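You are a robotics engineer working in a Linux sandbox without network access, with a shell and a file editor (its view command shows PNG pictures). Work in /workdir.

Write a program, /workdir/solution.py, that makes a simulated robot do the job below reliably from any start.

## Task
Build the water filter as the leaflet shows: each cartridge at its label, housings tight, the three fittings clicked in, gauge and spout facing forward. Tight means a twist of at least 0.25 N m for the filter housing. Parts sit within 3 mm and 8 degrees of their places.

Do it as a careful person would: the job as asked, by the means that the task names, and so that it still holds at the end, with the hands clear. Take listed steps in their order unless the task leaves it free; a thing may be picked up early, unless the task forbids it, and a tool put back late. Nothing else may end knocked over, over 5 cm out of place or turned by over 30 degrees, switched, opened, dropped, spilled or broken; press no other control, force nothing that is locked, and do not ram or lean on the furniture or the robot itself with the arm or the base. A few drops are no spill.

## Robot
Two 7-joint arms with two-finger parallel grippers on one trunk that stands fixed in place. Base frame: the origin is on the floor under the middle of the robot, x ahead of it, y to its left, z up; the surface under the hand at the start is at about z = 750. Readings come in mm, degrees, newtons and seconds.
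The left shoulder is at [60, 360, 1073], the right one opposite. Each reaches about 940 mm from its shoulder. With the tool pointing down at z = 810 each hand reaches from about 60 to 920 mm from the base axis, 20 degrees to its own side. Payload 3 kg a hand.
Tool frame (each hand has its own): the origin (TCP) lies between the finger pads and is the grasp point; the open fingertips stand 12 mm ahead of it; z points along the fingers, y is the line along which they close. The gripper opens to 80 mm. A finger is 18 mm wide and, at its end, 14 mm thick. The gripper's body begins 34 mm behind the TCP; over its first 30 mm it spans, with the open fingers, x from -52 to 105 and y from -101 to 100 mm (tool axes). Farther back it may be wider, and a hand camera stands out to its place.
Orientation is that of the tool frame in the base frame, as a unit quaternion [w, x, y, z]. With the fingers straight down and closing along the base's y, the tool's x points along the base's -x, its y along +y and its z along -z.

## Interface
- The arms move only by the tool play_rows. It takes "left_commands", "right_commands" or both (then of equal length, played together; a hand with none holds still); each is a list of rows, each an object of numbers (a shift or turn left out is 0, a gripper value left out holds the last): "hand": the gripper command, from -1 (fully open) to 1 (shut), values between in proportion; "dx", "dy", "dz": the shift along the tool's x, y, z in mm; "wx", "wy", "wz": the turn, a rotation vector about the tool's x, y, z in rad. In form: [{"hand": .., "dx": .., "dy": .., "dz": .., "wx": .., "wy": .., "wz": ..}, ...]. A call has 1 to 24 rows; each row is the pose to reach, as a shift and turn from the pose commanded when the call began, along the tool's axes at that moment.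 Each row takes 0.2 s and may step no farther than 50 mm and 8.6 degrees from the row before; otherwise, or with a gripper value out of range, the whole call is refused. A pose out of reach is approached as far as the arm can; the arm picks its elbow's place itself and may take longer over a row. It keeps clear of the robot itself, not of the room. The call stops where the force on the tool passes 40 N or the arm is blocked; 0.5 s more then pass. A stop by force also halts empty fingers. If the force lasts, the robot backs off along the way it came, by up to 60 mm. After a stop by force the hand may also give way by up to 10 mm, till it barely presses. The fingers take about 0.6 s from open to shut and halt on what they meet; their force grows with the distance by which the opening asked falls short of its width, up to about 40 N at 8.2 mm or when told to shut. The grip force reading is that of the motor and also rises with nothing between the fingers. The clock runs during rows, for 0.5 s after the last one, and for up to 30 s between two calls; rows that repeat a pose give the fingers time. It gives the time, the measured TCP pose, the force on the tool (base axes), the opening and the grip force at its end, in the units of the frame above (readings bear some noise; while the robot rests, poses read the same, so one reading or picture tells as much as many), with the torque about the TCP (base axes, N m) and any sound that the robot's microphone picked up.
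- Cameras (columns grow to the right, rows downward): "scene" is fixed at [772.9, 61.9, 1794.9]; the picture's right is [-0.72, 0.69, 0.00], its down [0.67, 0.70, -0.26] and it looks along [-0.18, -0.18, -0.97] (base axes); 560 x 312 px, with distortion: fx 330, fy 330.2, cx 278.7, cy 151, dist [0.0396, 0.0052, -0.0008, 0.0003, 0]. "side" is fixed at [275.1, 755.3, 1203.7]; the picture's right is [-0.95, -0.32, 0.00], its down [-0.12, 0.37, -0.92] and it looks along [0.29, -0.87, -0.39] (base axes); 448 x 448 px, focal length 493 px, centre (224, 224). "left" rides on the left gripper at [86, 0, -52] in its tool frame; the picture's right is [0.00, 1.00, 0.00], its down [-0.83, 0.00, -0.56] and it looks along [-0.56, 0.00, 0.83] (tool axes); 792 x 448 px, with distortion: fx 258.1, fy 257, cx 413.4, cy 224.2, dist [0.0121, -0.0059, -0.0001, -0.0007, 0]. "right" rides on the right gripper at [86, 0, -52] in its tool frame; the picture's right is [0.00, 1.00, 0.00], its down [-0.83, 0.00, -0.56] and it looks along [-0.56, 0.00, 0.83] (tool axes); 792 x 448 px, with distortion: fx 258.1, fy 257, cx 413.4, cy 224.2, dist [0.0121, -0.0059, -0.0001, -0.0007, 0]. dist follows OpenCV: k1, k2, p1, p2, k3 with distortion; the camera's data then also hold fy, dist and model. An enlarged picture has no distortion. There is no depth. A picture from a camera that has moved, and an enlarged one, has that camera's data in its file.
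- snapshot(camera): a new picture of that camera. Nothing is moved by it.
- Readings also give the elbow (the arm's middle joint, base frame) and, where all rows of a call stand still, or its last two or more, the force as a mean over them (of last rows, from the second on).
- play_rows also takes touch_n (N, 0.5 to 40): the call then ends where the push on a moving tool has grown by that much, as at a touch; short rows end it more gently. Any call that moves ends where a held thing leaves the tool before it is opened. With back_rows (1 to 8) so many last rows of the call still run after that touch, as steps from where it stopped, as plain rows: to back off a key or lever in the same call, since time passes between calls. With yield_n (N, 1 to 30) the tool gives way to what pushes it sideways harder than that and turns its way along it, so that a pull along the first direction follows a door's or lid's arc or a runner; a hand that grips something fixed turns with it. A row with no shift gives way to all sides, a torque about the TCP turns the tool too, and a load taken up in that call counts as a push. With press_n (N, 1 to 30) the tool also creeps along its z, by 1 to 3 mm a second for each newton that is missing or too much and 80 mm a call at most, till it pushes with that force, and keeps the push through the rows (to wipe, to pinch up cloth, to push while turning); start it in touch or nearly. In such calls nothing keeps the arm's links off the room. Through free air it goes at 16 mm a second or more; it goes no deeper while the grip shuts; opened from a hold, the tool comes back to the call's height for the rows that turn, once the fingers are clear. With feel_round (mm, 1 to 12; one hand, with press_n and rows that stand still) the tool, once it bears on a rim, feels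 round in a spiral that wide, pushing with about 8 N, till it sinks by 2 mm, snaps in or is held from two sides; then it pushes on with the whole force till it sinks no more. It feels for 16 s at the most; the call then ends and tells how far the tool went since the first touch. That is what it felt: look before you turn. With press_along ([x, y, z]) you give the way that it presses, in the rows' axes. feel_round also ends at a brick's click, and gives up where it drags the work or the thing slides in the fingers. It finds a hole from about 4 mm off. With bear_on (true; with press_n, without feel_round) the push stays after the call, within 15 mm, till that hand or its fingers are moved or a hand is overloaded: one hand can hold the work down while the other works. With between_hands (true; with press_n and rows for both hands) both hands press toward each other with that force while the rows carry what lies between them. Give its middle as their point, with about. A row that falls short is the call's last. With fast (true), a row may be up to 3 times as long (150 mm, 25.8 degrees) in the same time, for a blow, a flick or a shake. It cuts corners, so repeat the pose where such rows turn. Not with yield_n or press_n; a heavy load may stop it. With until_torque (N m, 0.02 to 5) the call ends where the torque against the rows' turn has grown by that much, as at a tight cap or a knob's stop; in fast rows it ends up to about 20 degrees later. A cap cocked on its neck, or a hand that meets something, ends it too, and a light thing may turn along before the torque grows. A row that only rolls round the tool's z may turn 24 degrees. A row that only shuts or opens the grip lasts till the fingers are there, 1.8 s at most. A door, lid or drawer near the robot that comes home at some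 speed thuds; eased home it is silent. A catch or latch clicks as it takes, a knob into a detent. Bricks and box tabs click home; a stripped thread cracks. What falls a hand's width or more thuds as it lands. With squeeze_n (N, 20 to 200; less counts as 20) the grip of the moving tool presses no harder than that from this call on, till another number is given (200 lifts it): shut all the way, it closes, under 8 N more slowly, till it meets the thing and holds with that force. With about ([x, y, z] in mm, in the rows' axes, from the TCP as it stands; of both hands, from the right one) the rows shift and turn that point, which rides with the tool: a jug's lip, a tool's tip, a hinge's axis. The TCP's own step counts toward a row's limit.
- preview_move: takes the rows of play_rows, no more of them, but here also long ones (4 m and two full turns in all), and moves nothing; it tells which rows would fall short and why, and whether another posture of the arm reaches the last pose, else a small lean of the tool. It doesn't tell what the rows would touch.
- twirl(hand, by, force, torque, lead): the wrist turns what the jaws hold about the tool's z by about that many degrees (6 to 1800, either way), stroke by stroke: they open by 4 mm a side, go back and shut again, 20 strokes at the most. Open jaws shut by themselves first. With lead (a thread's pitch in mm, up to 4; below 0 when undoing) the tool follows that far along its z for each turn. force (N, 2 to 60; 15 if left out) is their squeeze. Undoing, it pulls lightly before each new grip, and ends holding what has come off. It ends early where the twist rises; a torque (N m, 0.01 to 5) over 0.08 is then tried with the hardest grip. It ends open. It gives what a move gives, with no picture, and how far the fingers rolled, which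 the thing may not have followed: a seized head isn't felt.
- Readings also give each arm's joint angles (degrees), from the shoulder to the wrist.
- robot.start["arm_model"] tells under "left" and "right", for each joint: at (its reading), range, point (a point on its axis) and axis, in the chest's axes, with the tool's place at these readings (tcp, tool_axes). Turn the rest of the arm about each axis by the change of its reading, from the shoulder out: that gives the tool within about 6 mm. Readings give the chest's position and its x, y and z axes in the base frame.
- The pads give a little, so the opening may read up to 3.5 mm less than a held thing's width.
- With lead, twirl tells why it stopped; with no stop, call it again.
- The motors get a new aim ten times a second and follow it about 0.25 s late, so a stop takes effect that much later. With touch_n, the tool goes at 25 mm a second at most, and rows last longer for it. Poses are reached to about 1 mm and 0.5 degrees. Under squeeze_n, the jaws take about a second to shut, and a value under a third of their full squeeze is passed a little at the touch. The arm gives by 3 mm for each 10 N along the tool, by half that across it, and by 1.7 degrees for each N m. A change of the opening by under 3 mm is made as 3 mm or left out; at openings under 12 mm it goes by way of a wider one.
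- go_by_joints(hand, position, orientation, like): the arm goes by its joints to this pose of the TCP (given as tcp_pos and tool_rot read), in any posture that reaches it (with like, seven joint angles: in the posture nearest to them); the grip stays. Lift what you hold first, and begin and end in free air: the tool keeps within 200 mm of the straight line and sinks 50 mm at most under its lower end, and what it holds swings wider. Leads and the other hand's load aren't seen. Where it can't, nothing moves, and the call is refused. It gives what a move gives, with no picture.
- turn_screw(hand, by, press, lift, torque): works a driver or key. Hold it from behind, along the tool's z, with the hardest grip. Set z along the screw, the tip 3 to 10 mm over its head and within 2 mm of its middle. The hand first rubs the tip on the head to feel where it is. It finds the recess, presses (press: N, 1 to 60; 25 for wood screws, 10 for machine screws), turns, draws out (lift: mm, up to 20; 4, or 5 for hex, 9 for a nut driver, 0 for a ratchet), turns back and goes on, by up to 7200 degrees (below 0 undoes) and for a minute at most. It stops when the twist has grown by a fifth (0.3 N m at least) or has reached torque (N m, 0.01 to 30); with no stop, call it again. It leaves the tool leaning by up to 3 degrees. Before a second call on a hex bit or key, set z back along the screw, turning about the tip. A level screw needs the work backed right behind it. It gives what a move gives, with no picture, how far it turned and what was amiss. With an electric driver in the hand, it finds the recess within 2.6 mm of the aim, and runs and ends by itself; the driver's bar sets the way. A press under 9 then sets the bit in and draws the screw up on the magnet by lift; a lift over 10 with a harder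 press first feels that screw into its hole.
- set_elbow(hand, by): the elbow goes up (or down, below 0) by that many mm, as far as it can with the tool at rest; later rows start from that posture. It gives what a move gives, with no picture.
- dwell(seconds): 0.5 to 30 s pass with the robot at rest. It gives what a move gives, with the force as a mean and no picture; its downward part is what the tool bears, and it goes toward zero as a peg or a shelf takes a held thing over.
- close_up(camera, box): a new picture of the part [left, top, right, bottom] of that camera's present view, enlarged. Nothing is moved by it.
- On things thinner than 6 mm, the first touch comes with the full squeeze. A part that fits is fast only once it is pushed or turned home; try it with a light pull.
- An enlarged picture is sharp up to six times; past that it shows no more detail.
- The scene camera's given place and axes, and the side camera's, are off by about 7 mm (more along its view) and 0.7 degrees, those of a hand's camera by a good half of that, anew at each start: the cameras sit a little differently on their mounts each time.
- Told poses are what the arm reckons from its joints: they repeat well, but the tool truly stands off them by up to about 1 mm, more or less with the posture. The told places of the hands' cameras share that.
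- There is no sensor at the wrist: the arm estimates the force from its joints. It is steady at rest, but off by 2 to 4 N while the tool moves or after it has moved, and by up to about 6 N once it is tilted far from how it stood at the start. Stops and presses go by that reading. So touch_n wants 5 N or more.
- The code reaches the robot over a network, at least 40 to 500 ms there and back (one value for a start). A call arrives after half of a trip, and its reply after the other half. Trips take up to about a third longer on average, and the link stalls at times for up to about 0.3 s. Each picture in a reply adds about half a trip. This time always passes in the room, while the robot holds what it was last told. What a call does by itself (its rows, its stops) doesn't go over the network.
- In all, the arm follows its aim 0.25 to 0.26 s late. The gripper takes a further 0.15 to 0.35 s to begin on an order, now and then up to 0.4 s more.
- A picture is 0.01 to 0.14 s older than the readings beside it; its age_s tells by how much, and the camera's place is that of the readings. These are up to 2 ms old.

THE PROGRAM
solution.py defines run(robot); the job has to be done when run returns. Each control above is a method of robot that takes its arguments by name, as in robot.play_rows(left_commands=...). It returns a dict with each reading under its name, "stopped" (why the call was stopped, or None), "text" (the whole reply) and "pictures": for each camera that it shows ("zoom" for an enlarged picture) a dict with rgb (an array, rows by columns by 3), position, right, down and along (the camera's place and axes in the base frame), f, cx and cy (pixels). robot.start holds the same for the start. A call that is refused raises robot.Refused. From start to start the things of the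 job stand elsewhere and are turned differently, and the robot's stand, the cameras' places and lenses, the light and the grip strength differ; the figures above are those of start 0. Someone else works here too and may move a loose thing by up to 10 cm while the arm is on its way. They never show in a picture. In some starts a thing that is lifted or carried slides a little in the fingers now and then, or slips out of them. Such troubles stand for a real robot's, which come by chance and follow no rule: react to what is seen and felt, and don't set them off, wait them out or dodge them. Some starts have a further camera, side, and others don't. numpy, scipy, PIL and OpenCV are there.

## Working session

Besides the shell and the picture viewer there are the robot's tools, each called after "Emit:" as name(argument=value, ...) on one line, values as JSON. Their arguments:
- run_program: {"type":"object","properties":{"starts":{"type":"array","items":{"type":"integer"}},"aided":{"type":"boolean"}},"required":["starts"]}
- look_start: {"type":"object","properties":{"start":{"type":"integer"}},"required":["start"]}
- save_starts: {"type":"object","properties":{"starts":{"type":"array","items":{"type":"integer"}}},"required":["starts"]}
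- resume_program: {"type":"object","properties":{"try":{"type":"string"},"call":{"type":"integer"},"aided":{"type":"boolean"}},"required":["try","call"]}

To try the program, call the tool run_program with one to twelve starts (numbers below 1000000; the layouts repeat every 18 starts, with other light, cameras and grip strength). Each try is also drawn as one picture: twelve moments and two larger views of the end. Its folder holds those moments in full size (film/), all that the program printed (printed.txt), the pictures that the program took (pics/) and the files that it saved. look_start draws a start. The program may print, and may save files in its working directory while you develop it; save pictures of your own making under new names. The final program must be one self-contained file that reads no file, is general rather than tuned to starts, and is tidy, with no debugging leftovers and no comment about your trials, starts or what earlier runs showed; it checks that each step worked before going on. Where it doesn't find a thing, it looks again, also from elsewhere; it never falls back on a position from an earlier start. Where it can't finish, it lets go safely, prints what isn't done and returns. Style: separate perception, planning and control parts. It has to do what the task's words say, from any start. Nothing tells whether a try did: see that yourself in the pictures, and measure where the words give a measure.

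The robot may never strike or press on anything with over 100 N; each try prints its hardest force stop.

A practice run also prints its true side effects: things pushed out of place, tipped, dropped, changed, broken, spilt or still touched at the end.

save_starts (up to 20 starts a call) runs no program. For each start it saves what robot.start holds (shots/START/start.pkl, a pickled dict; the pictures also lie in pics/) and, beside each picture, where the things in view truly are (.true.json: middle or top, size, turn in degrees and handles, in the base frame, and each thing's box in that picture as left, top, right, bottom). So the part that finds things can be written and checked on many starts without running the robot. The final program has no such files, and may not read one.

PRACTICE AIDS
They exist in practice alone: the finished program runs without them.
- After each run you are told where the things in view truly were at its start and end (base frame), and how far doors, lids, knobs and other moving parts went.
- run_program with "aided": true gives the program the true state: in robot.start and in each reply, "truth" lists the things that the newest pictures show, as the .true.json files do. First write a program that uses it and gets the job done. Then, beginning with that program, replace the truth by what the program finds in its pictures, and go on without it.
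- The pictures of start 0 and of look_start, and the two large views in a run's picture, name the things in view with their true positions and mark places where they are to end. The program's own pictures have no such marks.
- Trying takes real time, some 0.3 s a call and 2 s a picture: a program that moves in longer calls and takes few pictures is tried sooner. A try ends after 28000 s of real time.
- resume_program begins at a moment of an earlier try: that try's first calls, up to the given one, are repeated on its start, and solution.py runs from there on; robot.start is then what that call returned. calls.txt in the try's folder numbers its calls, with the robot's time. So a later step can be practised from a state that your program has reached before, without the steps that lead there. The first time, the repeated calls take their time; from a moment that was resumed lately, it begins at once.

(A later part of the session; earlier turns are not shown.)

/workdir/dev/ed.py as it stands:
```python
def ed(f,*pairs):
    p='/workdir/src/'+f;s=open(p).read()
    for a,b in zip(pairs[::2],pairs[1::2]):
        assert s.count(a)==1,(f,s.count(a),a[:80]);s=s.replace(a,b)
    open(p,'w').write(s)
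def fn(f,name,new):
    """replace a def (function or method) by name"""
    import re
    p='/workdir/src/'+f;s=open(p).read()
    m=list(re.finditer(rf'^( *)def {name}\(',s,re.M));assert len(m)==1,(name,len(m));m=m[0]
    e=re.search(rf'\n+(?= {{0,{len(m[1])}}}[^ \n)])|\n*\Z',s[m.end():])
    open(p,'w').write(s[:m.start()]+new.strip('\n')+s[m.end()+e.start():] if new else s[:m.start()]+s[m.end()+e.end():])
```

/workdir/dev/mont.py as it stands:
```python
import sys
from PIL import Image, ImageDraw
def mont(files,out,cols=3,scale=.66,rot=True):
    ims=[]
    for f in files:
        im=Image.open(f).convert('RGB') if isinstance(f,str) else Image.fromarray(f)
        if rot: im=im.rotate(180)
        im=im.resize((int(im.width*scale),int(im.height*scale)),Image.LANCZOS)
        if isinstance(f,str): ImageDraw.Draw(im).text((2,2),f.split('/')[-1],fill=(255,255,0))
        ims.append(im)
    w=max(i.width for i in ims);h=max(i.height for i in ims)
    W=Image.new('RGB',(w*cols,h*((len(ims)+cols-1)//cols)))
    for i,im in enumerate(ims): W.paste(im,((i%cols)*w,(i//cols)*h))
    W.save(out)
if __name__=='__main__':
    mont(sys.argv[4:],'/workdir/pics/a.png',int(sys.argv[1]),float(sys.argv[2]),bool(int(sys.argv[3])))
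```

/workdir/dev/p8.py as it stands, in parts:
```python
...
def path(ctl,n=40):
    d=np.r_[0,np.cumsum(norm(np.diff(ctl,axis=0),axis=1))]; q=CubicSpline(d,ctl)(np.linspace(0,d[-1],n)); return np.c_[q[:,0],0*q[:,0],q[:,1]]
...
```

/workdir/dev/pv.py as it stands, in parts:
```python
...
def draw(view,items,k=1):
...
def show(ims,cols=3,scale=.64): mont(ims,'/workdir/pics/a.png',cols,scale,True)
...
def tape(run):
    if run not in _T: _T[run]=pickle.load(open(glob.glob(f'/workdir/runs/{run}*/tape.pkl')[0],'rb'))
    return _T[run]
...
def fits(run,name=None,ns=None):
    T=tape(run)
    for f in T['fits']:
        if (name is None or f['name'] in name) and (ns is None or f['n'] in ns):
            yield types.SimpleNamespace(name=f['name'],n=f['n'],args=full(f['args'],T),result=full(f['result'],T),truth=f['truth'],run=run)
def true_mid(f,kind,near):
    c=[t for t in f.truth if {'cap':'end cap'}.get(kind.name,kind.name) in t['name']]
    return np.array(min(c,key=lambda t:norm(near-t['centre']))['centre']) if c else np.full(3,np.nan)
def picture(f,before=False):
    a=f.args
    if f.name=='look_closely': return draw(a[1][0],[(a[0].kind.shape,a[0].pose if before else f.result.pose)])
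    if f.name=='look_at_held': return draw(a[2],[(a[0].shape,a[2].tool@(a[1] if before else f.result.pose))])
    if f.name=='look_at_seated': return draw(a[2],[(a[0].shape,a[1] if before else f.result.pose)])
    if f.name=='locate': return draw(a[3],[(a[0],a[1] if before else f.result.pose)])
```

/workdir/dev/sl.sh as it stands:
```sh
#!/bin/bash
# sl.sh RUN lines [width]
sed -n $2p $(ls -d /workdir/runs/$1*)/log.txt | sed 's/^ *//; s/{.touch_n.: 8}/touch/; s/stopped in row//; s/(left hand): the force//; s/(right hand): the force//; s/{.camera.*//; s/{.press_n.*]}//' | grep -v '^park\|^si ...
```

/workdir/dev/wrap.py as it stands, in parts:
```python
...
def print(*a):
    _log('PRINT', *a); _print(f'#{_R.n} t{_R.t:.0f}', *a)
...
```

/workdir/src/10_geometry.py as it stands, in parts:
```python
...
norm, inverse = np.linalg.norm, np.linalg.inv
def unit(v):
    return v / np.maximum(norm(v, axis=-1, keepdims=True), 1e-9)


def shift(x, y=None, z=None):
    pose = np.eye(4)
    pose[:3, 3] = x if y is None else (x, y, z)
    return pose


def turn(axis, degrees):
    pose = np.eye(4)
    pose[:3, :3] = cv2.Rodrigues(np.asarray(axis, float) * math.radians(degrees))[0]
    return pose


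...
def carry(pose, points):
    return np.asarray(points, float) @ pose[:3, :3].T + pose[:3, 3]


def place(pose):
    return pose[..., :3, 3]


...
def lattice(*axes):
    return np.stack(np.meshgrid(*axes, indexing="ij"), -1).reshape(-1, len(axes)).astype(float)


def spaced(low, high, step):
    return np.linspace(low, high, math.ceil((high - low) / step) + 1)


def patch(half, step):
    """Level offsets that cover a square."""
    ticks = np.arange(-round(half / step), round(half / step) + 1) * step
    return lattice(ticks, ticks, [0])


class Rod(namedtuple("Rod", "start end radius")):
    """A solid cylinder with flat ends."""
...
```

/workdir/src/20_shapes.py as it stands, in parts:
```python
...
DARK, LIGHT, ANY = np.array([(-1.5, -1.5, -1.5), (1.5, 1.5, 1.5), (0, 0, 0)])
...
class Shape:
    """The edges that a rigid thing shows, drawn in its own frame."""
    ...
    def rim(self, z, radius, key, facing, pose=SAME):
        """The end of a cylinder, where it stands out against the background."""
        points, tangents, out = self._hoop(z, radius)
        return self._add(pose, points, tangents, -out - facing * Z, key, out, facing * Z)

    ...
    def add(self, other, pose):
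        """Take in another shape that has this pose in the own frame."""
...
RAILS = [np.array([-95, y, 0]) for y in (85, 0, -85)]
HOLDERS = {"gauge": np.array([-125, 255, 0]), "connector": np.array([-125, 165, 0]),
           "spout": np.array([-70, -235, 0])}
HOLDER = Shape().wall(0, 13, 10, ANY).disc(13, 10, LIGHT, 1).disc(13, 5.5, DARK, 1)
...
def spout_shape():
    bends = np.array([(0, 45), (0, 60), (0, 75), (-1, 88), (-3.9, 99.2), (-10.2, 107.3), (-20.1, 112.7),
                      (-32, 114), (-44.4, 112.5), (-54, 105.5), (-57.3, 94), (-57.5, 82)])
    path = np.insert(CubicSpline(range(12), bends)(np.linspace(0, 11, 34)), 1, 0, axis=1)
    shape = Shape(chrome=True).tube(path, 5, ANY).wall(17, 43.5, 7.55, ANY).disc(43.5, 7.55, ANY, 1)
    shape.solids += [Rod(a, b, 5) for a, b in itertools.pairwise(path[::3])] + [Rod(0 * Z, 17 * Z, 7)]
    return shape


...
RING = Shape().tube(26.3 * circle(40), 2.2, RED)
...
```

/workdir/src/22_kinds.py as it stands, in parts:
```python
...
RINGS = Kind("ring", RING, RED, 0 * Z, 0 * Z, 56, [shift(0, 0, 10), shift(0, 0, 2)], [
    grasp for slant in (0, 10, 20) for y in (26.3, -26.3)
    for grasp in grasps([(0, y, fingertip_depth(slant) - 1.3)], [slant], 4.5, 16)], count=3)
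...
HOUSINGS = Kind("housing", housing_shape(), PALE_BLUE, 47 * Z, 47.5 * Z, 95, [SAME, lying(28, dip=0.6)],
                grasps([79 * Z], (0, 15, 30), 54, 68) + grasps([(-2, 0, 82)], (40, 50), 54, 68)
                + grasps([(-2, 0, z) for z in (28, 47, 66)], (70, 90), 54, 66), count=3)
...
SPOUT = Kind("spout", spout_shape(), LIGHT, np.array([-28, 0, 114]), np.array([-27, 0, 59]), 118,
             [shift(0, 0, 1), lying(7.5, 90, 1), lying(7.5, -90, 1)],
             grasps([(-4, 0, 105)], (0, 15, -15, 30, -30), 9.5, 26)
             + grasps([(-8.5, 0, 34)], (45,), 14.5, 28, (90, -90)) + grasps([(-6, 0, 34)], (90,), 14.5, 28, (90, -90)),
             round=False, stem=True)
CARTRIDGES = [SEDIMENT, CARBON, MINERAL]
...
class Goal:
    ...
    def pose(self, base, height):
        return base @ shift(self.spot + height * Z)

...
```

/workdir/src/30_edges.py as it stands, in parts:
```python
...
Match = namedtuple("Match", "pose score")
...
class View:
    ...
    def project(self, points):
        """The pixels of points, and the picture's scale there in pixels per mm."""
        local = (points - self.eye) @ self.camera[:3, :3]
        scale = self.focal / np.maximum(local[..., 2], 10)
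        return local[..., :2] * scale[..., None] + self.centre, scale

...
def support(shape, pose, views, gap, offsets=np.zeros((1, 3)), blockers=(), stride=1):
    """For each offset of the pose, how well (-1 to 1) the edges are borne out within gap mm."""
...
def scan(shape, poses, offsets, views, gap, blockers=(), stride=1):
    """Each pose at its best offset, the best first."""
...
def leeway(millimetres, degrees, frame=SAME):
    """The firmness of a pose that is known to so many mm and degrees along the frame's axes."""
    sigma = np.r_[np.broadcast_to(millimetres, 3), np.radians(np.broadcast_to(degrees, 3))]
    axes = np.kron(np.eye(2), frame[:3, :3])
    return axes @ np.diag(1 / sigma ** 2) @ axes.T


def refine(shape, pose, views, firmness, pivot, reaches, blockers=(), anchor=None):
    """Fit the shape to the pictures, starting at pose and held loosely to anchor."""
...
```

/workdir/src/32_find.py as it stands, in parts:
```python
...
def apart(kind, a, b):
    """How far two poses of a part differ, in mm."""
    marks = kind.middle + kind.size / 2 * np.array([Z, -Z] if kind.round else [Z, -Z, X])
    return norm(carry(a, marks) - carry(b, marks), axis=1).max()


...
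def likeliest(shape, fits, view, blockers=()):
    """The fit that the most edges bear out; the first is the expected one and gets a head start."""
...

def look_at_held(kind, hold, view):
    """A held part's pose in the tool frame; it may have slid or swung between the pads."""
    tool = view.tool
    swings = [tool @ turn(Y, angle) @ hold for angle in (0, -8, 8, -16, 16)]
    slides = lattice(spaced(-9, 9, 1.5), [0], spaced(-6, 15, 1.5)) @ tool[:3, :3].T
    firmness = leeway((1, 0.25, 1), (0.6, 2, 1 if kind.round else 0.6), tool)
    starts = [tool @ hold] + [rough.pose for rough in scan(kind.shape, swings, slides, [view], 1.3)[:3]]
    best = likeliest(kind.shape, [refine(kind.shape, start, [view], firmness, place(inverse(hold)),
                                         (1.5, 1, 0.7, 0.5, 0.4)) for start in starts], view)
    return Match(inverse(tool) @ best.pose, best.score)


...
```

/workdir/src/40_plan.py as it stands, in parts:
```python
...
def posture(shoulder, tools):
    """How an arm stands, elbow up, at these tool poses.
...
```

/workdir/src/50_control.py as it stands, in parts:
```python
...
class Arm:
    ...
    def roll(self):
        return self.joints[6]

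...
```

```bash
cd /workdir/dev; grep -n "PRINT" ../runs/022_start36/log.txt ../runs/022_start42/log.txt | sed 's/.*runs.//'; n=$(grep -n "#435 " ../runs/022_start36/log.txt | head -1 | cut -d: -f1); ./sl.sh 022_start36 $((n-34)),$((n+2)) 300; grep -A3 "find_parts(housing" ../runs/022_start36/log.txt | cut -c1-150; python - <<'EOF'
from pv import *
for run,n,side in (('39',240,'right'),('40',316,'right'),('40',344,'right'),('42',110,'left'),('42',114,'left')):
    T=tape('022_start'+run); st=T['start']; sh=np.add(st['chest position'],st['arm_model'][side]['point'][0])
    r=[t for t in T['tape'] if not isinstance(t[2],str)][n-1][2]
    P=shift(r[side+'_tcp_pos']);P[:3,:3]=Rotation.from_quat(np.roll(r[side+'_tool_rot'],-1)).as_matrix()
    print(run,n,sh,posture(sh,P[None]).span,r[side+'_joint angles'])
print(st['arm_model']['left']['range'])
EOF
```

```text
022_start36/log.txt:948:PRINT Setback: the housing is not where it was.
022_start36/log.txt:1006:PRINT Setback: the housing is not where it was.
022_start36/log.txt:1050:PRINT Setback: no housing is seen where a hand can take it.
022_start36/log.txt:1093:PRINT Setback: no housing is seen where a hand can take it.
022_start36/log.txt:1135:PRINT Setback: no housing is seen where a hand can take it.
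022_start36/log.txt:1139:PRINT Not done: housing, gauge, connector, spout.
022_start42/log.txt:125:PRINT Setback: the ring is not seen in the fingers.
022_start42/log.txt:299:PRINT Setback: the left arm fell short of its aim.
022_start42/log.txt:397:PRINT Setback: no ring is seen where a hand can take it.
022_start42/log.txt:457:PRINT Setback: no ring is seen where a hand can take it.
022_start42/log.txt:516:PRINT Setback: no ring is seen where a hand can take it.
022_start42/log.txt:520:PRINT Not done: ring, mineral, carbon, sediment, cap, cap, cap, housing, housing, housing, gauge, connector, spout.
#418 t777 r 23r dz0.64 wz1.61 {'until_torque': 0.45} -> [657.1, -34.9, 865.0] F[-2.2, 1.0, -0.2] T[0.03, -0.42, 0.08] w53.8 
#419 t779 r 7r dz0.19 wz0.49 {'until_torque': 0.45} -> [657.1, -35.0, 864.8] F[-0.4, 0.9, 0.3] T[-0.23, -0.25, 0.17] w53.8 
#420 t780 r 1r hand-0.60  -> [657.2, -35.2, 864.9] F[-0.5, 0.6, 0.4] T[-0.09, -0.17, 0.06] w63.8 
#421 t782 r 6r dz-0.83 wz-2.09  -> [656.5, -35.3, 865.9] F[-1.5, -1.2, 1.3] T[0.15, -0.11, 0.02] w63.8 
= False
screw(right, Goal(housing y0 placed 1082), Stroke(right cost3.5 slant0 sweep120))
#422 t784 r 1r hand1.00  -> [656.7, -34.8, 865.9] F[-2.8, -1.5, 2.0] T[0.14, -0.19, -0.1] w54.6 
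#423 t785 r 23r dz0.64 wz1.61 {'until_torque': 0.45} -> [656.7, -34.8, 865.9] F[0.2, 1.2, -0.5] T[0.26, -0.26, -0.32] w54.6 STOP  3 (right hand): the torqu
wring(ndarray, 0.60)
#424 t785 r 1r wz0.02  -> [656.7, -34.8, 865.9] F[0.2, -0.1, -0.1] T[0.11, -0.17, 0.46] w54.6 
#425 t786 r 1r wz0.02  -> [656.7, -34.8, 865.9] F[1.2, -0.7, 0.4] T[-0.14, -0.01, 0.49] w54.6 
#426 t787 r 1r wz0.02  -> [656.7, -34.8, 865.9] F[0.8, -1.0, -3.0] T[0.14, -0.13, 0.64] w54.6 
#427 t788 r 1r hand-0.60  -> [656.6, -34.8, 865.9] F[-0.5, -1.1, 1.1] T[0.1, -0.19, -0.07] w64.7 
#428 t789 r 4r dx-0.06 dy0.04 dz-40.00 wz0.00  -> [656.6, -35.1, 905.5] F[-1.4, 0.2, 0.5] T[0.07, -0.13, 0.09] w64.7 
STATE 428 t789 done 11
= False
= False
carry_out(Move(housing[716.0, -258.5, 779.5] z[-0.67, -0.74, -0.04] yaw49 s0.55 right cost13.8 slant90 w54 pick[703.5 -272.3 780.8 z[0.027, 0.031, -0.999] yaw-132.3] drop[680.3 -298.7 784.3 z[0.005, 0.009, -1.0] yaw-120.0] stop))
#433 t808 r 21r dx182.71 dy159.63 dz36.57 wx0.03 wy-0.03 wz1.64  -> [701.0, -273.3, 869.1] F[0.8, 1.4, 2.0] T[-0.1, 0.0, 0.01] w64.7 
#434 t808 r 1r hand-0.65  -> [700.9, -273.5, 868.8] F[0.7, 0.6, 1.7] T[0.06, -0.03, 0.01] w64.7 
#435 close_up pic79 
= housing[716.7, -255.8, 782.6] z[-0.67, -0.74, 0.01] yaw-133 s0.33 | true [713.0, -259.0, 783.0] err [ 3.71  3.17 -0.42]
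    find_parts(housing)
      = 
          housing[570.0, -324.2, 782.2] z[0.15, 0.99, 0.0] yaw82 s0.56
          housing[716.0, -258.5, 779.5] z[-0.67, -0.74, -0.04] yaw49 s0.55
--
    find_parts(housing)
      = 
          housing[780.4, -221.3, 778.3] z[0.97, 0.22, -0.06] yaw-167 s0.31 cpu6
    find_parts(gauge)
--
    find_parts(housing)
      = 
          housing[780.1, -212.7, 777.9] z[0.89, 0.46, 0.0] yaw67 s0.39 cpu6
    find_parts(gauge)
--
    find_parts(housing)
      = 
          housing[775.2, -210.3, 780.9] z[0.86, 0.51, -0.03] yaw-162 s0.40 cpu5
    find_parts(gauge)
--
    find_parts(housing)
      = 
          housing[776.6, -204.9, 781.8] z[0.82, 0.57, 0.01] yaw67 s0.39 cpu6
    find_parts(gauge)
39 240 [  59.9 -360.  1073. ] [719.08] [35.4, 68.4, 17.9, 25.2, -16.7, 87.8, -7.3]
40 316 [  60.  -360.  1073.1] [719.33] [23.4, 69.4, 5.0, 25.2, -0.3, 72.2, -16.7]
40 344 [  60.  -360.  1073.1] [719.52] [27.2, 69.4, -5.1, 26.6, 4.0, 69.2, 3.3]
42 110 [  60.2  360.1 1073. ] [719.18] [22.4, 77.5, -5.0, 25.5, 6.6, 79.6, 69.7]
42 114 [  60.2  360.1 1073. ] [719.08] [21.4, 79.7, -0.9, 24.2, 2.6, 78.4, 70.4]
[[-164.0, 164.0], [-99.0, 99.0], [-164.0, 164.0], [6.0, 174.0], [-164.0, 164.0], [-33.0, 179.0], [-209.0, 119.0]]
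```

```bash
cd /workdir/dev; cat > /tmp/a.py <<'EOF'
from pv import *
ims=[picture(f) for f in fits('022_start36',None,[435])]
fs=[f for f in fits('022_start36',['find_parts']) if f.args[0] is HOUSINGS]
f=fs[1]
print([ (t['centre'],t['tilt'],t['yaw']) for t in f.truth if 'housing' in t['name']])
for v in f.args[1][3:]: ims.append(draw(v,[(HOUSINGS.shape,p.pose) for p in f.result]))
f=[f for f in fits('022_start42',['find_parts']) if f.args[0] is RINGS][-1]
print([p.middle for p in f.result])
for v in f.args[1][:3]: ims.append(draw(v,[(RING,p.pose) for p in f.result]))
show(ims,3,.66)
EOF
PYTHONPATH=. python /tmp/a.py
```

```text
Traceback (most recent call last):
  File "/tmp/a.py", line 1, in <module>
    from pv import *
  File "/workdir/dev/pv.py", line 2, in <module>
    import numpy as np,cv2
ModuleNotFoundError: No module named 'cv2'
```

View /workdir/pics/a.png

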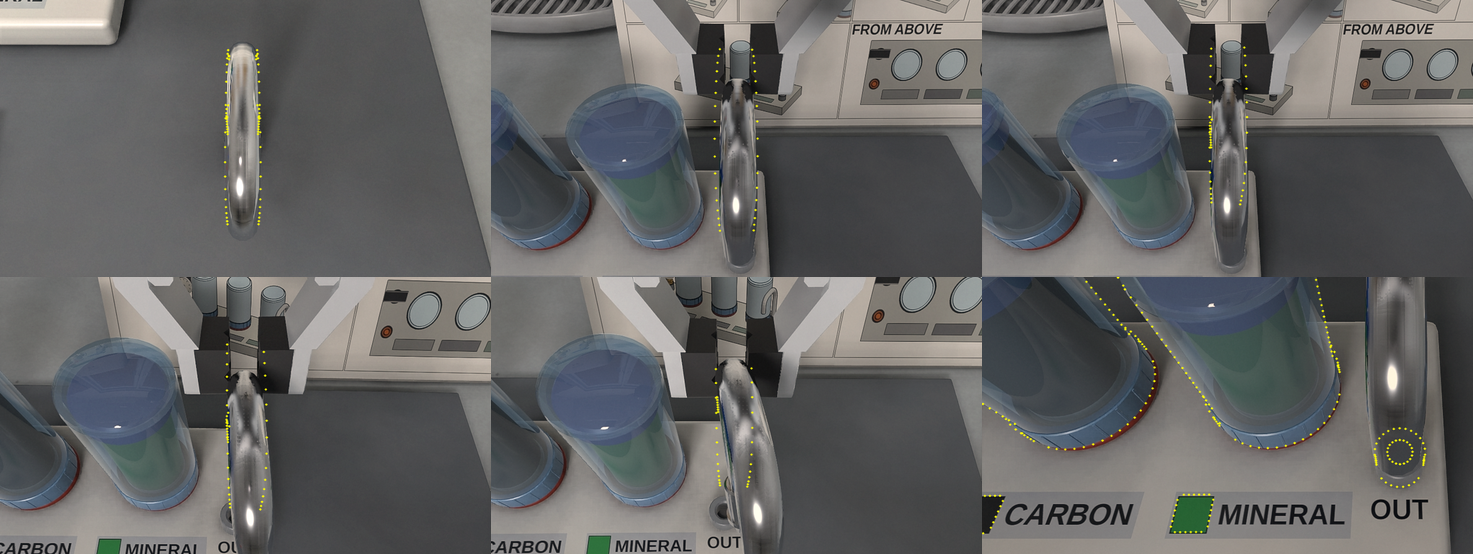

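```bash
cd /workdir/dev; cp /tmp/a.py a.py; python a.py
```

```text
[([713.0, -259.0, 783.0], 90, -133.0), ([657.0, -35.0, 833.0], 0, -68.0), ([657.0, 50.0, 833.0], 0, -69.0)]
[]
```

View /workdir/pics/a.png

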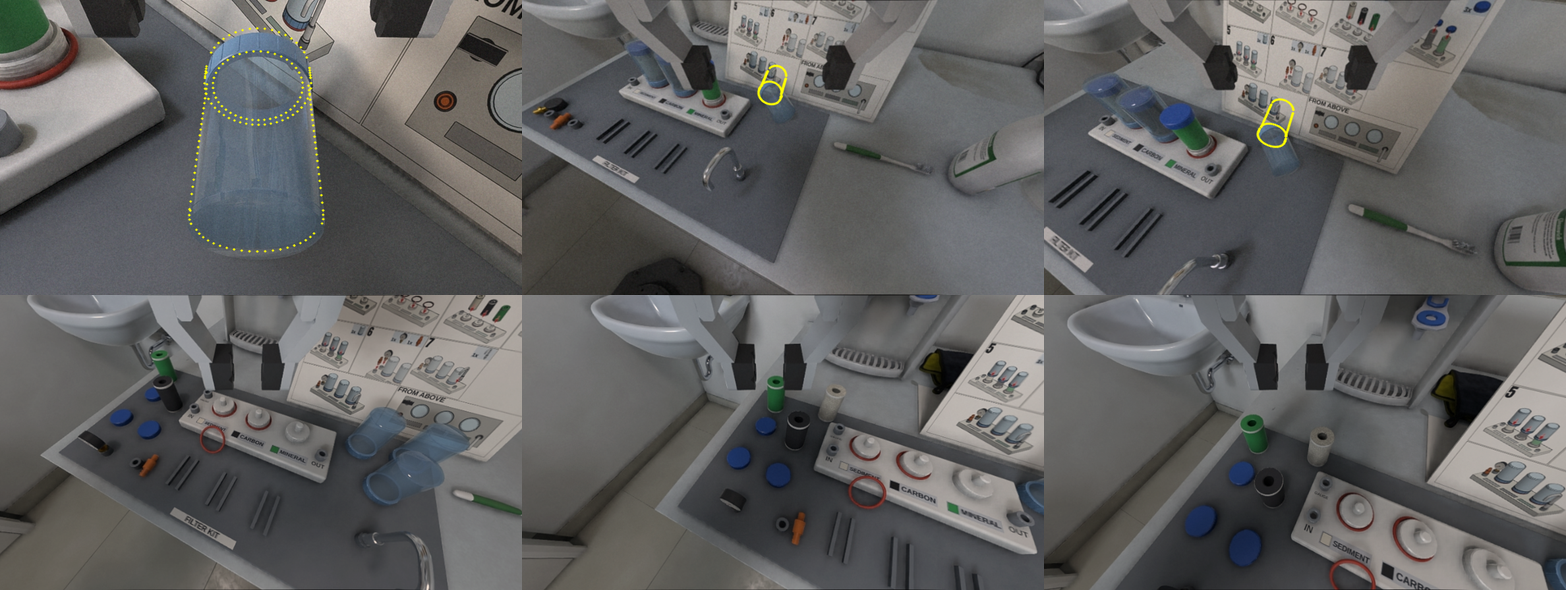

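```bash
cd /workdir/dev; for x in "38 176 12" "41 515 12" "48 306 12" "43 236 10" "48 383 8" "37 346 12" "48 152 10"; do set -- $x; echo "== $x"; n=$(grep -n "#$2 " ../runs/022_start$1/log.txt | head -1 | cut -d: -f1); ./sl.sh 022_start$1 $((n-$3)),$((n+2)) 190 | sed 's/ T\[[^]]*\]//'; done
```

```text
== 38 176 12
carry_out(Move(cap[645.8, 180.8, 761.4] z[0.01, 0.02, 1.0] yaw0 s0.88 right cost4.8 slant12 w45 pick[645.8 181.0 770.5 z[0.19, 0.056, -0.98] yaw-159.8] drop[757.6 -119.1 877.0 z[0.159, 0.133
#170 t354 r 15r dx-209.05 dy558.35 dz209.95 wx-0.02 wy-0.20 wz-0.35  -> [639.4, 179.5, 869.0] F[1.7, 1.3, -1.0] w48.8 
#171 t356 r 1r hand-0.50  -> [640.0, 180.3, 868.1] F[2.1, 0.9, -0.4] w59.7 
#172 close_up pic48 
= cap[645.9, 179.2, 761.0] z[-0.0, -0.0, 1.0] yaw0 s0.96 | true [645.0, 180.0, 761.0] err [ 0.89 -0.78  0.03]
= [645.9 179.2 770.1 z[0.197, 0.072, -0.978] yaw-159.9]
#173 t359 r 1r dx1.34 dy-1.98 dz-0.07 wx-0.01 wy-0.01  -> [638.9, 177.0, 867.9] F[0.8, 1.6, -1.1] w59.7 
#174 t364 r 23r dx13.49 dy0.20 dz96.66 touch -> [645.1, 180.5, 770.9] F[-0.7, -0.4, -1.3] w59.7 
#175 t366 r 2r dx-0.06 dy-0.17 dz1.60 touch -> [645.3, 180.2, 769.2] F[-0.5, -1.4, -2.2] w59.7 
#176 t368 r 1r hand1.00  -> [645.4, 180.3, 769.1] F[-0.6, -1.1, -2.2] w0.0 
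PRINT Setback: the fingers did not close on the cap.
make_safe()
== 41 515 12
#507 t990 l 8r dx0.11 dy0.64 dz-0.07 wx-0.01 wy-0.02 wz-0.88  -> [664.6, 277.0, 870.0] F[-0.7, 0.4, 0.7] w50.1 
#508 close_up pic86 
= gauge[662.8, 261.5, 763.2] z[0.0, 1.0, -0.09] yaw86 s0.69 | true [662.0, 261.0, 763.0] err [0.76 0.5  0.2 ]
= [662.8 274.4 767.1 z[-0.007, -0.088, -0.996] yaw-135.4]
#509 t992 l 1r dx1.47 dy1.48 dz-0.34 wx0.05 wy0.06 wz0.00  -> [662.9, 275.9, 870.2] F[-0.5, 1.2, 0.5] w50.1 
#510 t997 l 23r dx-4.61 dy4.50 dz99.90 touch -> [662.3, 274.5, 770.6] F[-0.4, 0.3, 1.1] w50.1 
#511 t998 l 3r dx0.12 dy-0.05 dz3.31 touch -> [662.1, 274.2, 769.9] F[-2.2, 0.6, 6.8] w50.1 
#512 t999 l 1r dx0.03 dy-0.03 dz2.29  -> [662.1, 274.1, 769.7] F[-1.5, 1.0, 10.1] w50.1 
#513 t1000 l 1r dx0.01 dy-0.02 dz2.08  -> [662.3, 274.0, 769.4] F[-3.5, 2.2, 14.6] w50.4 
#514 t1001 l 1r dx0.04 dy0.04 dz1.78 wx0.01  -> [662.4, 274.1, 769.5] F[-5.0, 1.8, 18.6] w50.4 
#515 t1002 l 1r hand1.00  -> [661.5, 276.2, 769.4] F[1.7, 0.2, -0.5] w43.1 STOP  1  
PRINT Setback: the fingers did not close on the gauge.
make_safe()
== 48 306 12
carry_out(Move(housing[802.2, -149.2, 801.0] z[-0.01, 0.01, 1.0] yaw-1 s0.68 right cost2.9 slant15 w54 pick[802.0 -148.9 832.5 z[0.177, 0.187, -0.966] yaw-131.1] drop[758.7 65.8 872.3 z[0.12
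#302 t604 r 11r dx-365.36 dy224.61 dz168.89 wx-0.10 wy-0.25 wz-0.85  -> [795.7, -154.4, 909.7] F[0.1, 0.5, -0.6] w67.6 
#303 close_up pic72 
= housing[800.2, -150.5, 802.3] z[-0.0, -0.01, 1.0] yaw-1 s0.70 | true [800.0, -150.0, 802.0] err [ 0.24 -0.53  0.26]
= [800.1 -150.8 833.8 z[0.174, 0.205, -0.963] yaw-131.3]
#304 t606 r 1r dx3.23 dy-0.36 dz-0.18 wx-0.01 wy-0.01 wz0.00  -> [794.3, -157.0, 909.3] F[0.8, -0.4, 1.1] w67.6 
#305 t610 r 19r dx11.67 dy-0.05 dz76.21 touch -> [799.9, -150.3, 832.6] F[0.1, 0.3, 0.9] w67.6 
#306 t612 r 1r hand1.00  -> [799.8, -150.4, 832.5] F[0.1, 0.2, 1.1] w0.0 
PRINT Setback: the fingers did not close on the housing.
make_safe()
== 43 236 10
#231 t434 r 9r dx-269.88 dy179.68 dz166.05 wx0.01 wy-0.02 wz-0.87  -> [699.2, -200.5, 914.8] F[-1.6, -0.2, -0.1] w48.5 
#232 t436 r 1r hand-0.70  -> [699.9, -201.3, 913.7] F[-0.8, -1.0, -0.6] w67.6 
#233 close_up pic63 
= housing[701.6, -198.9, 802.5] z[-0.0, -0.01, 1.0] yaw-0 s0.79 | true [700.0, -200.0, 802.0] err [1.56 1.07 0.48]
= [701.5 -199.2 834.0 z[0.003, 0.008, -1.0] yaw-130.1]
#234 t438 r 1r dx-1.26 dy-0.33 dz-0.16 wx-0.02 wy0.01  -> [700.6, -200.6, 914.0] F[0.4, -0.6, -0.5] w67.6 
#235 t441 r 20r dx0.17 dy-0.04 dz80.76 touch -> [700.4, -200.2, 862.1] F[0.5, -1.6, 1.3] w67.6 STOP  13 (right hand): the forc
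#236 t443 r 9r dx-0.59 dy-0.11 dz28.70 touch -> [700.7, -199.4, 861.7] F[-0.5, -1.1, -0.7] w67.6 STOP  3 
PRINT Setback: the fingers met something beside the housing.
make_safe()
== 48 383 8
= [708.9 -214.0 784.8 z[0.015, -0.015, -1.0] yaw-34.6]
#379 t793 r 1r dx-2.81 dy0.06 dz-0.45 wy0.02  -> [707.6, -212.3, 870.5] F[0.4, 0.6, 0.8] w65.2 
#380 t798 r 21r dx-0.92 dy-0.27 dz86.02 touch -> [708.3, -212.7, 784.3] F[1.3, 0.8, 0.3] w65.2 
#381 t800 r 1r hand1.00  -> [708.2, -212.7, 784.4] F[0.6, 0.7, 0.7] w53.6 
#382 t801 r 4r dy0.09 dz-16.20 touch -> [707.9, -212.7, 800.5] F[1.3, 2.2, 1.2] w53.6 
set_down(right, [692.4 -167.4 783.0 z[0.5, -0.866, -0.01] yaw120.0], None)
#383 t806 r 23r dx18.10 dy1.78 dz-55.43 wx-0.02 wy-0.02 wz2.30  -> [719.2, -222.0, 856.4] F[0.9, 1.7, 1.7] w14.1 STOP  21 (right hand): the held
PRINT Setback: a part slipped out of the fingers.
make_safe()
== 37 346 12
#338 t629 r 23r dz0.64 wz1.61 {'until_torque': 0.45} -> [657.5, -84.3, 865.6] F[-1.8, -2.9, -1.6] w54.6 
#339 t632 r 7r dz0.19 wz0.49 {'until_torque': 0.45} -> [657.6, -84.4, 865.4] F[3.4, -2.8, -1.9] w54.6 
#340 t633 r 1r hand-0.60  -> [656.9, -83.6, 865.5] F[2.3, -2.0, -0.6] w64.5 
#341 t635 r 6r dz-0.83 wz-2.09  -> [656.8, -83.7, 866.7] F[-0.7, -3.0, -1.6] w64.5 
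= False
screw(right, Goal(housing y0 placed 1084), Stroke(right cost3.5 slant0 sweep120))
#342 t637 r 1r hand1.00  -> [656.8, -84.5, 866.4] F[1.0, -1.9, -3.3] w54.6 
#343 t638 r 23r dz0.64 wz1.61 {'until_torque': 0.45} -> [656.8, -84.4, 866.4] F[-0.2, -0.4, 0.8] w54.6 STOP  3 (right hand): the torqu
wring(ndarray, 0.60)
#344 t639 r 1r wz0.02  -> [656.8, -84.4, 866.4] F[0.1, -1.5, 0.6] w54.6 
#345 t640 r 1r hand-0.60  -> [656.8, -84.4, 866.4] F[-0.6, -1.4, 0.2] w64.5 
#346 t642 r 4r dx0.08 dy-0.02 dz-40.00 wz0.00  -> [656.9, -84.8, 907.1] F[1.4, -1.9, -1.9] w64.5 
STATE 346 t642 done 11
== 48 152 10
#147 t286 l 14r dx0.06 dy0.22 dz50.40 touch -> [757.1, 65.4, 856.3] F[0.9, 0.7, -1.5] w39.3 STOP  14 
let_go(left, Goal(carbon y0 open 0))
#148 t287 l 1r hand-0.45  -> [757.3, 65.5, 856.3] F[0.1, 1.3, -3.4] w58.3 
#149 t288 l 3r dx-0.08 dy0.25 dz-35.00 wz0.00  -> [757.5, 65.6, 891.0] F[0.0, 1.1, -3.1] w58.3 
finish(left, Goal(carbon y0 placed 0))
#150 t290 l 4r dy0.00 dz-29.79  -> [757.9, 66.1, 920.2] F[1.5, 0.1, -3.0] w58.3 
#151 close_up pic41 
= [757.8 65.9 781.3 z[0.003, -0.0, 1.0] yaw0.2] s0.74
#152 close_up pic42 
look_at_seated(carbon, [757.9 65.9 795.3 z[0.003, -0.0, 1.0] yaw0.2])
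= [757.7 65.9 795.6 z[-0.002, 0.004, 1.0] yaw0.2] s0.90
```

```bash
cd /workdir/dev; grep -A4 "find_parts(housing" ../runs/022_start37/log.txt | cut -c1-150 | grep -v "gauge\|^--"; grep -A2 "find_parts(sedi" ../runs/022_start48/log.txt | cut -c1-150;  n=$(grep -n "#346 " ../runs/022_start37/log.txt | head -1 | cut -d: -f1); sed -n "$n,$((n+22))p" ../runs/022_start37/log.txt | cut -c1-260; grep -h "= Stroke" ../runs/022*/log.txt | sort | uniq -c | sort -rn | head -30; grep -h -B1 "^ *wring" ../runs/022*/log.txt | grep -c STOP; grep -h "screw(" ../runs/022*/log.txt | sed 's/.*placed //; s/).*//' | awk '$1>900' | sort -n | uniq -c | tr '\n' ' '
```

```text
    find_parts(housing)
      = 
          housing[698.5, -299.9, 803.9] z[-0.02, -0.0, 1.0] yaw0 s0.50
          housing[699.1, -385.3, 802.9] z[-0.01, 0.01, 1.0] yaw-0 s0.44 cpu6
    find_parts(housing)
      = 
          housing[618.6, -342.9, 805.5] z[-0.0, 0.0, 1.0] yaw-0 s0.50 cpu6
      = 
    find_parts(sediment)
      = list
    find_parts(spout)
--
    find_parts(sediment)
      = 
          sediment[905.4, 287.3, 788.2] z[-0.01, -0.0, 1.0] yaw0 s0.54 cpu2
  #346 t642 r 4r dx0.08 dy-0.02 dz-40.00 wz0.00  -> [656.9, -84.8, 907.1] F[1.4, -1.9, -1.9] T[0.25, 0.06, -0.02] w64.5 
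STATE 346 t642 done 11
choose_move()
PRINT Setback: no housing is seen where a hand can take it.
make_safe()
  #347 t643 r 2r dx0.32 dy0.18 dz-37.71 wz0.00  -> [656.8, -84.5, 944.5] F[0.8, -1.1, -4.3] T[0.21, 0.05, 0.13] w64.5 
  #348 t648 r 20r dx-17.17 dy371.67 dz-134.76 wx-0.01 wz2.54  -> [430.0, -379.8, 1079.0] F[-0.4, -1.7, -2.6] T[0.28, -0.04, -0.06] w64.5 
survey()
  overview(left)
    #349 t652 l 12r dx-69.94 dy-515.42 dz70.02 wz-0.44  -> [499.5, -134.1, 1012.0] F[0.1, 0.2, 0.3] T[-0.1, -0.11, -0.06] w59.8 
    #350 snapshot pic71 {'camera': 'left'}
    #351 t655 l 6r dx-109.43 dy235.70 dz1.54  -> [498.9, 124.3, 1008.6] F[0.0, -0.6, 1.2] T[0.07, 0.01, -0.01] w59.8 
    #352 snapshot pic72 {'camera': 'left'}
    #353 t658 l 4r dx-114.99 dy-86.13 dz-0.56  -> [639.5, 95.5, 1009.9] F[0.2, -0.1, 0.4] T[-0.04, 0.02, 0.02] w59.8 
    #354 snapshot pic73 {'camera': 'left'}
    = list
  overview(right)
    #355 t661 l 9r dx69.43 dy347.61 dz-69.95 wz0.44  -> [428.9, 381.1, 1079.1] F[-0.3, 0.5, 1.3] T[0.02, -0.24, 0.14] w59.8 
    #356 t663 r 4r dx-70.27 dy-15.79 dz69.94 wz-0.44  -> [500.4, -395.8, 1009.3] F[-0.7, -2.3, -0.5] T[0.25, -0.16, 0.08] w64.5 
    #357 snapshot pic74 {'camera': 'right'}
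    #358 t665 r 4r dx-135.48 dy-41.04 dz-0.27  -> [641.0, -375.9, 1009.2] F[-0.7, -0.9, -1.0] T[0.23, -0.1, -0.01] w64.5 
    #359 snapshot pic75 {'camera': 'right'}
    = list
      6     = Stroke(left cost2.2 slant0 sweep200)
      3     = Stroke(right cost2.8 slant0 sweep210)
      3     = Stroke(left cost2.1 slant0 sweep240)
      2     = Stroke(right cost3.6 slant0 sweep110)
      2     = Stroke(right cost3.5 slant0 sweep120)
      2     = Stroke(left cost3.5 slant0 sweep120)
      2     = Stroke(left cost2.8 slant0 sweep210)
      2     = Stroke(left cost2.1 slant0 sweep230)
      2     = Stroke(left cost2.1 slant0 sweep210)
      1     = Stroke(right cost3.8 slant0 sweep120)
      1     = Stroke(right cost3.3 slant0 sweep130)
      1     = Stroke(right cost3.1 slant0 sweep210)
      1     = Stroke(right cost2.7 slant0 sweep220)
      1     = Stroke(right cost2.1 slant0 sweep240)
      1     = Stroke(left cost7.4 slant15 sweep90)
      1     = Stroke(left cost4.7 slant15 sweep140)
      1     = Stroke(left cost2.8 slant0 sweep220)
      1     = Stroke(left cost2.2 slant0 sweep240)
      1     = Stroke(left cost2.2 slant0 sweep230)
28
      1 901       1 911       1 922       2 961       2 962       1 963       1 964       1 981       2 991       1 992       2 1001       4 1002       1 1041       5 1051       3 1052       2 1081       3 1082       1 1084 
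```

```bash
cd /workdir/dev; cat > a.py <<'EOF'
from pv import *
ims=[]
for d in sorted(glob.glob('/workdir/runs/022_*')):
    run=os.path.basename(d)
    f=next(fits(run,['find_parts']))
    views,bench=f.args[1],f.args[2]
    out=[]
    for k,h in HOLDERS.items():
        P=bench.board@shift(h)
        close=sorted(views,key=lambda v:norm(v.eye-place(P)))[:3]
        m=scan(HOLDER,[P],patch(20,1),close,1.3)[0]
        out.append(f"{k} {carry(inverse(bench.board),place(m.pose))[:2].round(0)} s{m.score:.2f}")
    print(run[-2:],int(run[-2:])%18,place(bench.board).round(1),*out)
    if run[-2:] in('43','45','38'):
        v=views[1];im=draw(v,[(HOLDER,bench.board@shift(h)) for h in HOLDERS.values()],3)
        c=v.project(carry(bench.board,[-125,210,0]))[0]*3;c=c.astype(int)
        ims.append(im[max(c[1]-200,0):c[1]+200,max(c[0]-300,0):c[0]+300])
show(ims,3,.8)
EOF
python a.py
```

```text
36 0 [589.5 -32.7 755. ] gauge [-125.  256.] s0.86 connector [-120.  175.] s0.81 spout [ -72. -235.] s0.30
37 1 [589.9 -85.7 755. ] gauge [-126.  254.] s0.90 connector [-120.  174.] s0.88 spout [ -61. -230.] s0.27
38 2 [691.  -34.7 755. ] gauge [-136.  268.] s0.31 connector [-121.  175.] s0.81 spout [ -74. -236.] s0.42
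39 3 [589.7  65.5 755. ] gauge [-123.  264.] s0.34 connector [-120.  175.] s0.83 spout [ -74. -233.] s0.46
40 4 [738.4  15.2 755. ] gauge [-123.  257.] s0.83 connector [-118.  177.] s0.88 spout [ -71. -233.] s0.38
41 5 [690.3 -35.4 755. ] gauge [-125.  256.] s0.92 connector [-120.  176.] s0.86 spout [ -73. -234.] s0.35
42 6 [740.  64. 755.] gauge [-121.  265.] s0.30 connector [-119.  175.] s0.87 spout [ -75. -232.] s0.35
43 7 [589.4  16.1 755. ] gauge [-126.  256.] s0.90 connector [-120.  175.] s0.77 spout [ -71. -234.] s0.40
44 8 [689.8  65.1 755. ] gauge [-125.  255.] s0.83 connector [-120.  175.] s0.80 spout [ -72. -234.] s0.34
45 9 [646.1  16.7 755. ] gauge [-125.  258.] s0.90 connector [-122.  178.] s0.94 spout [ -73. -229.] s0.29
47 11 [590.1  15.5 755. ] gauge [-123.  253.] s0.22 connector [-121.  175.] s0.79 spout [ -74. -234.] s0.38
48 12 [689.6  64.9 755. ] gauge [-121.  254.] s0.28 connector [-118.  177.] s0.84 spout [ -74. -234.] s0.41
```

View /workdir/pics/a.png

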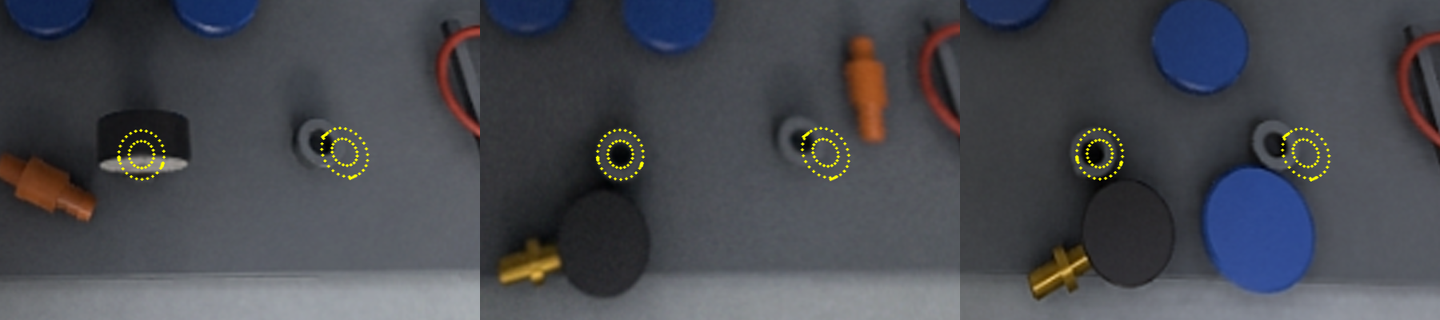

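```bash
cd /workdir/dev; cp -r ../src ../old/src_b; cat > a.py <<'EOF'
from pv import *
f=next(fits('022_start48',None,[580]))
v=f.args[1][0];P=f.result.pose
for z in range(72,90,2):
    s=Shape(chrome=True).rim(z,5,ANY,-1,shift(-57.5,0,0))
    print(z,support(s,P,[v],.8)[0].round(2),end='; ')
ims=[]
for run in ('022_start48','022_start43','022_start38'):
    f=next(f for f in fits(run,['find_parts']) if f.args[0] is SPOUT)
    p=f.result[0]
    for v in (f.args[1][0],f.args[1][3]):
        im=draw(v,[(SPOUT.shape,p.pose)],3);c=(v.project(p.middle)[0]*3).astype(int)
        ims.append(cv2.resize(im[max(c[1]-200,0):c[1]+200,max(c[0]-200,0):c[0]+200],(400,400)))
show(ims,6,.65)
EOF
python a.py
```

```text
72 0.02; 74 0.06; 76 0.11; 78 0.12; 80 0.11; 82 0.05; 84 0.02; 86 0.04; 88 0.06; 
```

View /workdir/pics/a.png

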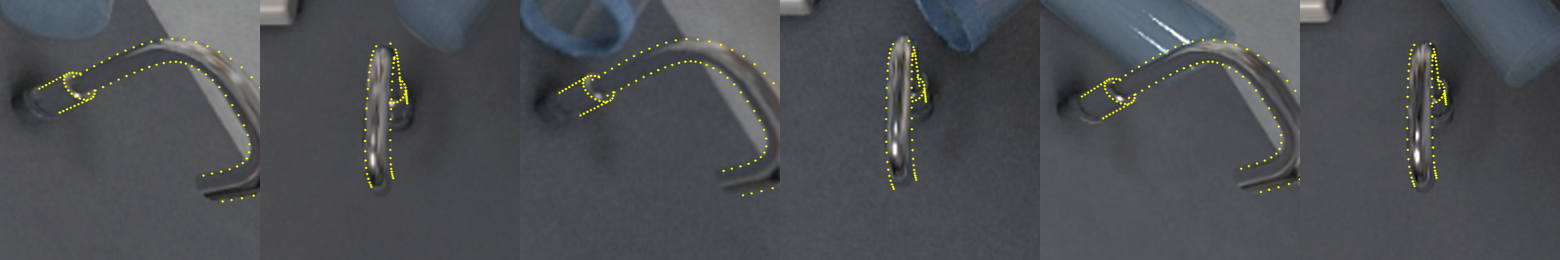

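```bash
cd /workdir/dev; cat > e.py <<'EOF'
from ed import *
ed('20_shapes.py','"connector": np.array([-125, 165, 0])','"connector": np.array([-120, 175, 0])',
 '(-57.3, 94), (-57.5, 82)])','(-57.3, 94), (-57.5, 80)])',
 '''    shape.solids += [Rod(a, b, 5)''','''    shape.rim(78, 5, ANY, -1, shift(-57.5, 0, 0))
    shape.solids += [Rod(a, b, 5)''')
fn('32_find.py','look_at_held','''
def look_at_held(kind, hold, first_tool, view):
    """A held part's pose in the tool frame.

    The camera lies in the plane in which a part can move between the pads, and tells little about
    that.  So a stiff part counts as unmoved, unless it has plainly slid down since it was picked up.
    """
    tool, limp = view.tool, kind is RINGS
    downs = unit(-np.array([first_tool[2, :3], tool[2, :3]]) * (1, 0, 1))
    slides = lattice(spaced(0, 12, 1.5), spaced(-6, 15, 1.5)) @ downs @ tool[:3, :3].T
    swings = [tool @ turn(Y, angle) @ hold for angle in ((0, -8, 8, -16, 16) if limp else (0,))]
    firmness = leeway((1, 0.25, 1), (0.6, 2, 1), tool) if limp else leeway(0.4, 0.3)
    starts = [tool @ hold] + [rough.pose for rough in scan(kind.shape, swings, slides, [view], 1.3)[:3]]
    best = likeliest(kind.shape, [refine(kind.shape, start, [view], firmness, place(inverse(hold)),
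                                         (1.5, 1, 0.7, 0.5, 0.4)) for start in starts], view)
    moved = limp or apart(kind, best.pose, tool @ hold) > 3
    return Match(inverse(tool) @ best.pose if moved else hold, best.score)
''')
EOF
python e.py; cat > h3.py <<'EOF'
from pv import *
import collections
R=collections.defaultdict(list)
for d in sorted(glob.glob(f'/workdir/runs/{sys.argv[1]}_*')):
    run=os.path.basename(d); prev=None; pick=None
    for f in fits(run,['look_at_held','look_closely']):
        if f.name=='look_closely': prev=None; pick=f; continue
        if prev: continue
        prev=1
        kind,hold,view=f.args[0],f.args[1],f.args[-1]; tool=view.tool
        if kind is RINGS: continue
        pm=pick.result.middle; e0=true_mid(pick,kind,pm)-pm
        T0=pick.result.pose@inverse(hold)
        if norm(e0)>4.5: continue
        tm=carry(inverse(tool),true_mid(f,kind,place(tool)))
        m=look_at_held(kind,hold,T0,view)
        R[kind.name if kind not in CARTRIDGES else 'cart'].append((run[-2:],f.n,carry(hold,kind.middle)-tm,carry(m.pose,kind.middle)-tm,m.score,m.pose is not hold))
    _T=None; import pv; pv._T.clear()
for k,v in R.items():
    print(k,len(v),'score',np.percentile([x[4] for x in v],[0,10,50]))
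    for x in v:
        if x[5] or norm(x[2])>3.5: print('   ',x[0],x[1],'prior',x[2].round(1),'fit',x[3].round(1),f's{x[4]:.2f}')
EOF
time python h3.py 022
```

```text
cart 34 score [0.43 0.49 0.75]
    41 137 prior [ -3.9   0.7 -10.3] fit [-1.4  0.5  0.3] s0.88
cap 33 score [0.67 0.8  0.9 ]
housing 61 score [0.13 0.22 0.46]
    36 334 prior [-1.1 -1.1  3.4] fit [ 0.  -0.9 -3.2] s0.54
    37 286 prior [-0.1 -0.  -6.3] fit [-0.1 -0.  -6.3] s0.27
    40 466 prior [-1.6 -1.8 -0.4] fit [-1.5 -1.4  5.1] s0.21
    40 533 prior [-1.3 -1.  -0.5] fit [-1.1 -0.7  5.7] s0.22
gauge 12 score [0.57 0.64 0.79]
connector 32 score [0.42 0.47 0.62]
    43 703 prior [-0.2 -0.7 -0.2] fit [-3.4 -0.7  1.1] s0.56
    44 536 prior [ 0.2  0.2 -0.8] fit [-3.1  0.1  0.4] s0.63
spout 1 score [0.72 0.72 0.72]
    48 586 prior [ -1.1   0.1 -11.2] fit [-1.6 -0.6  4.9] s0.72
real	0m17.531s
user	0m16.086s
sys	0m0.896s
```

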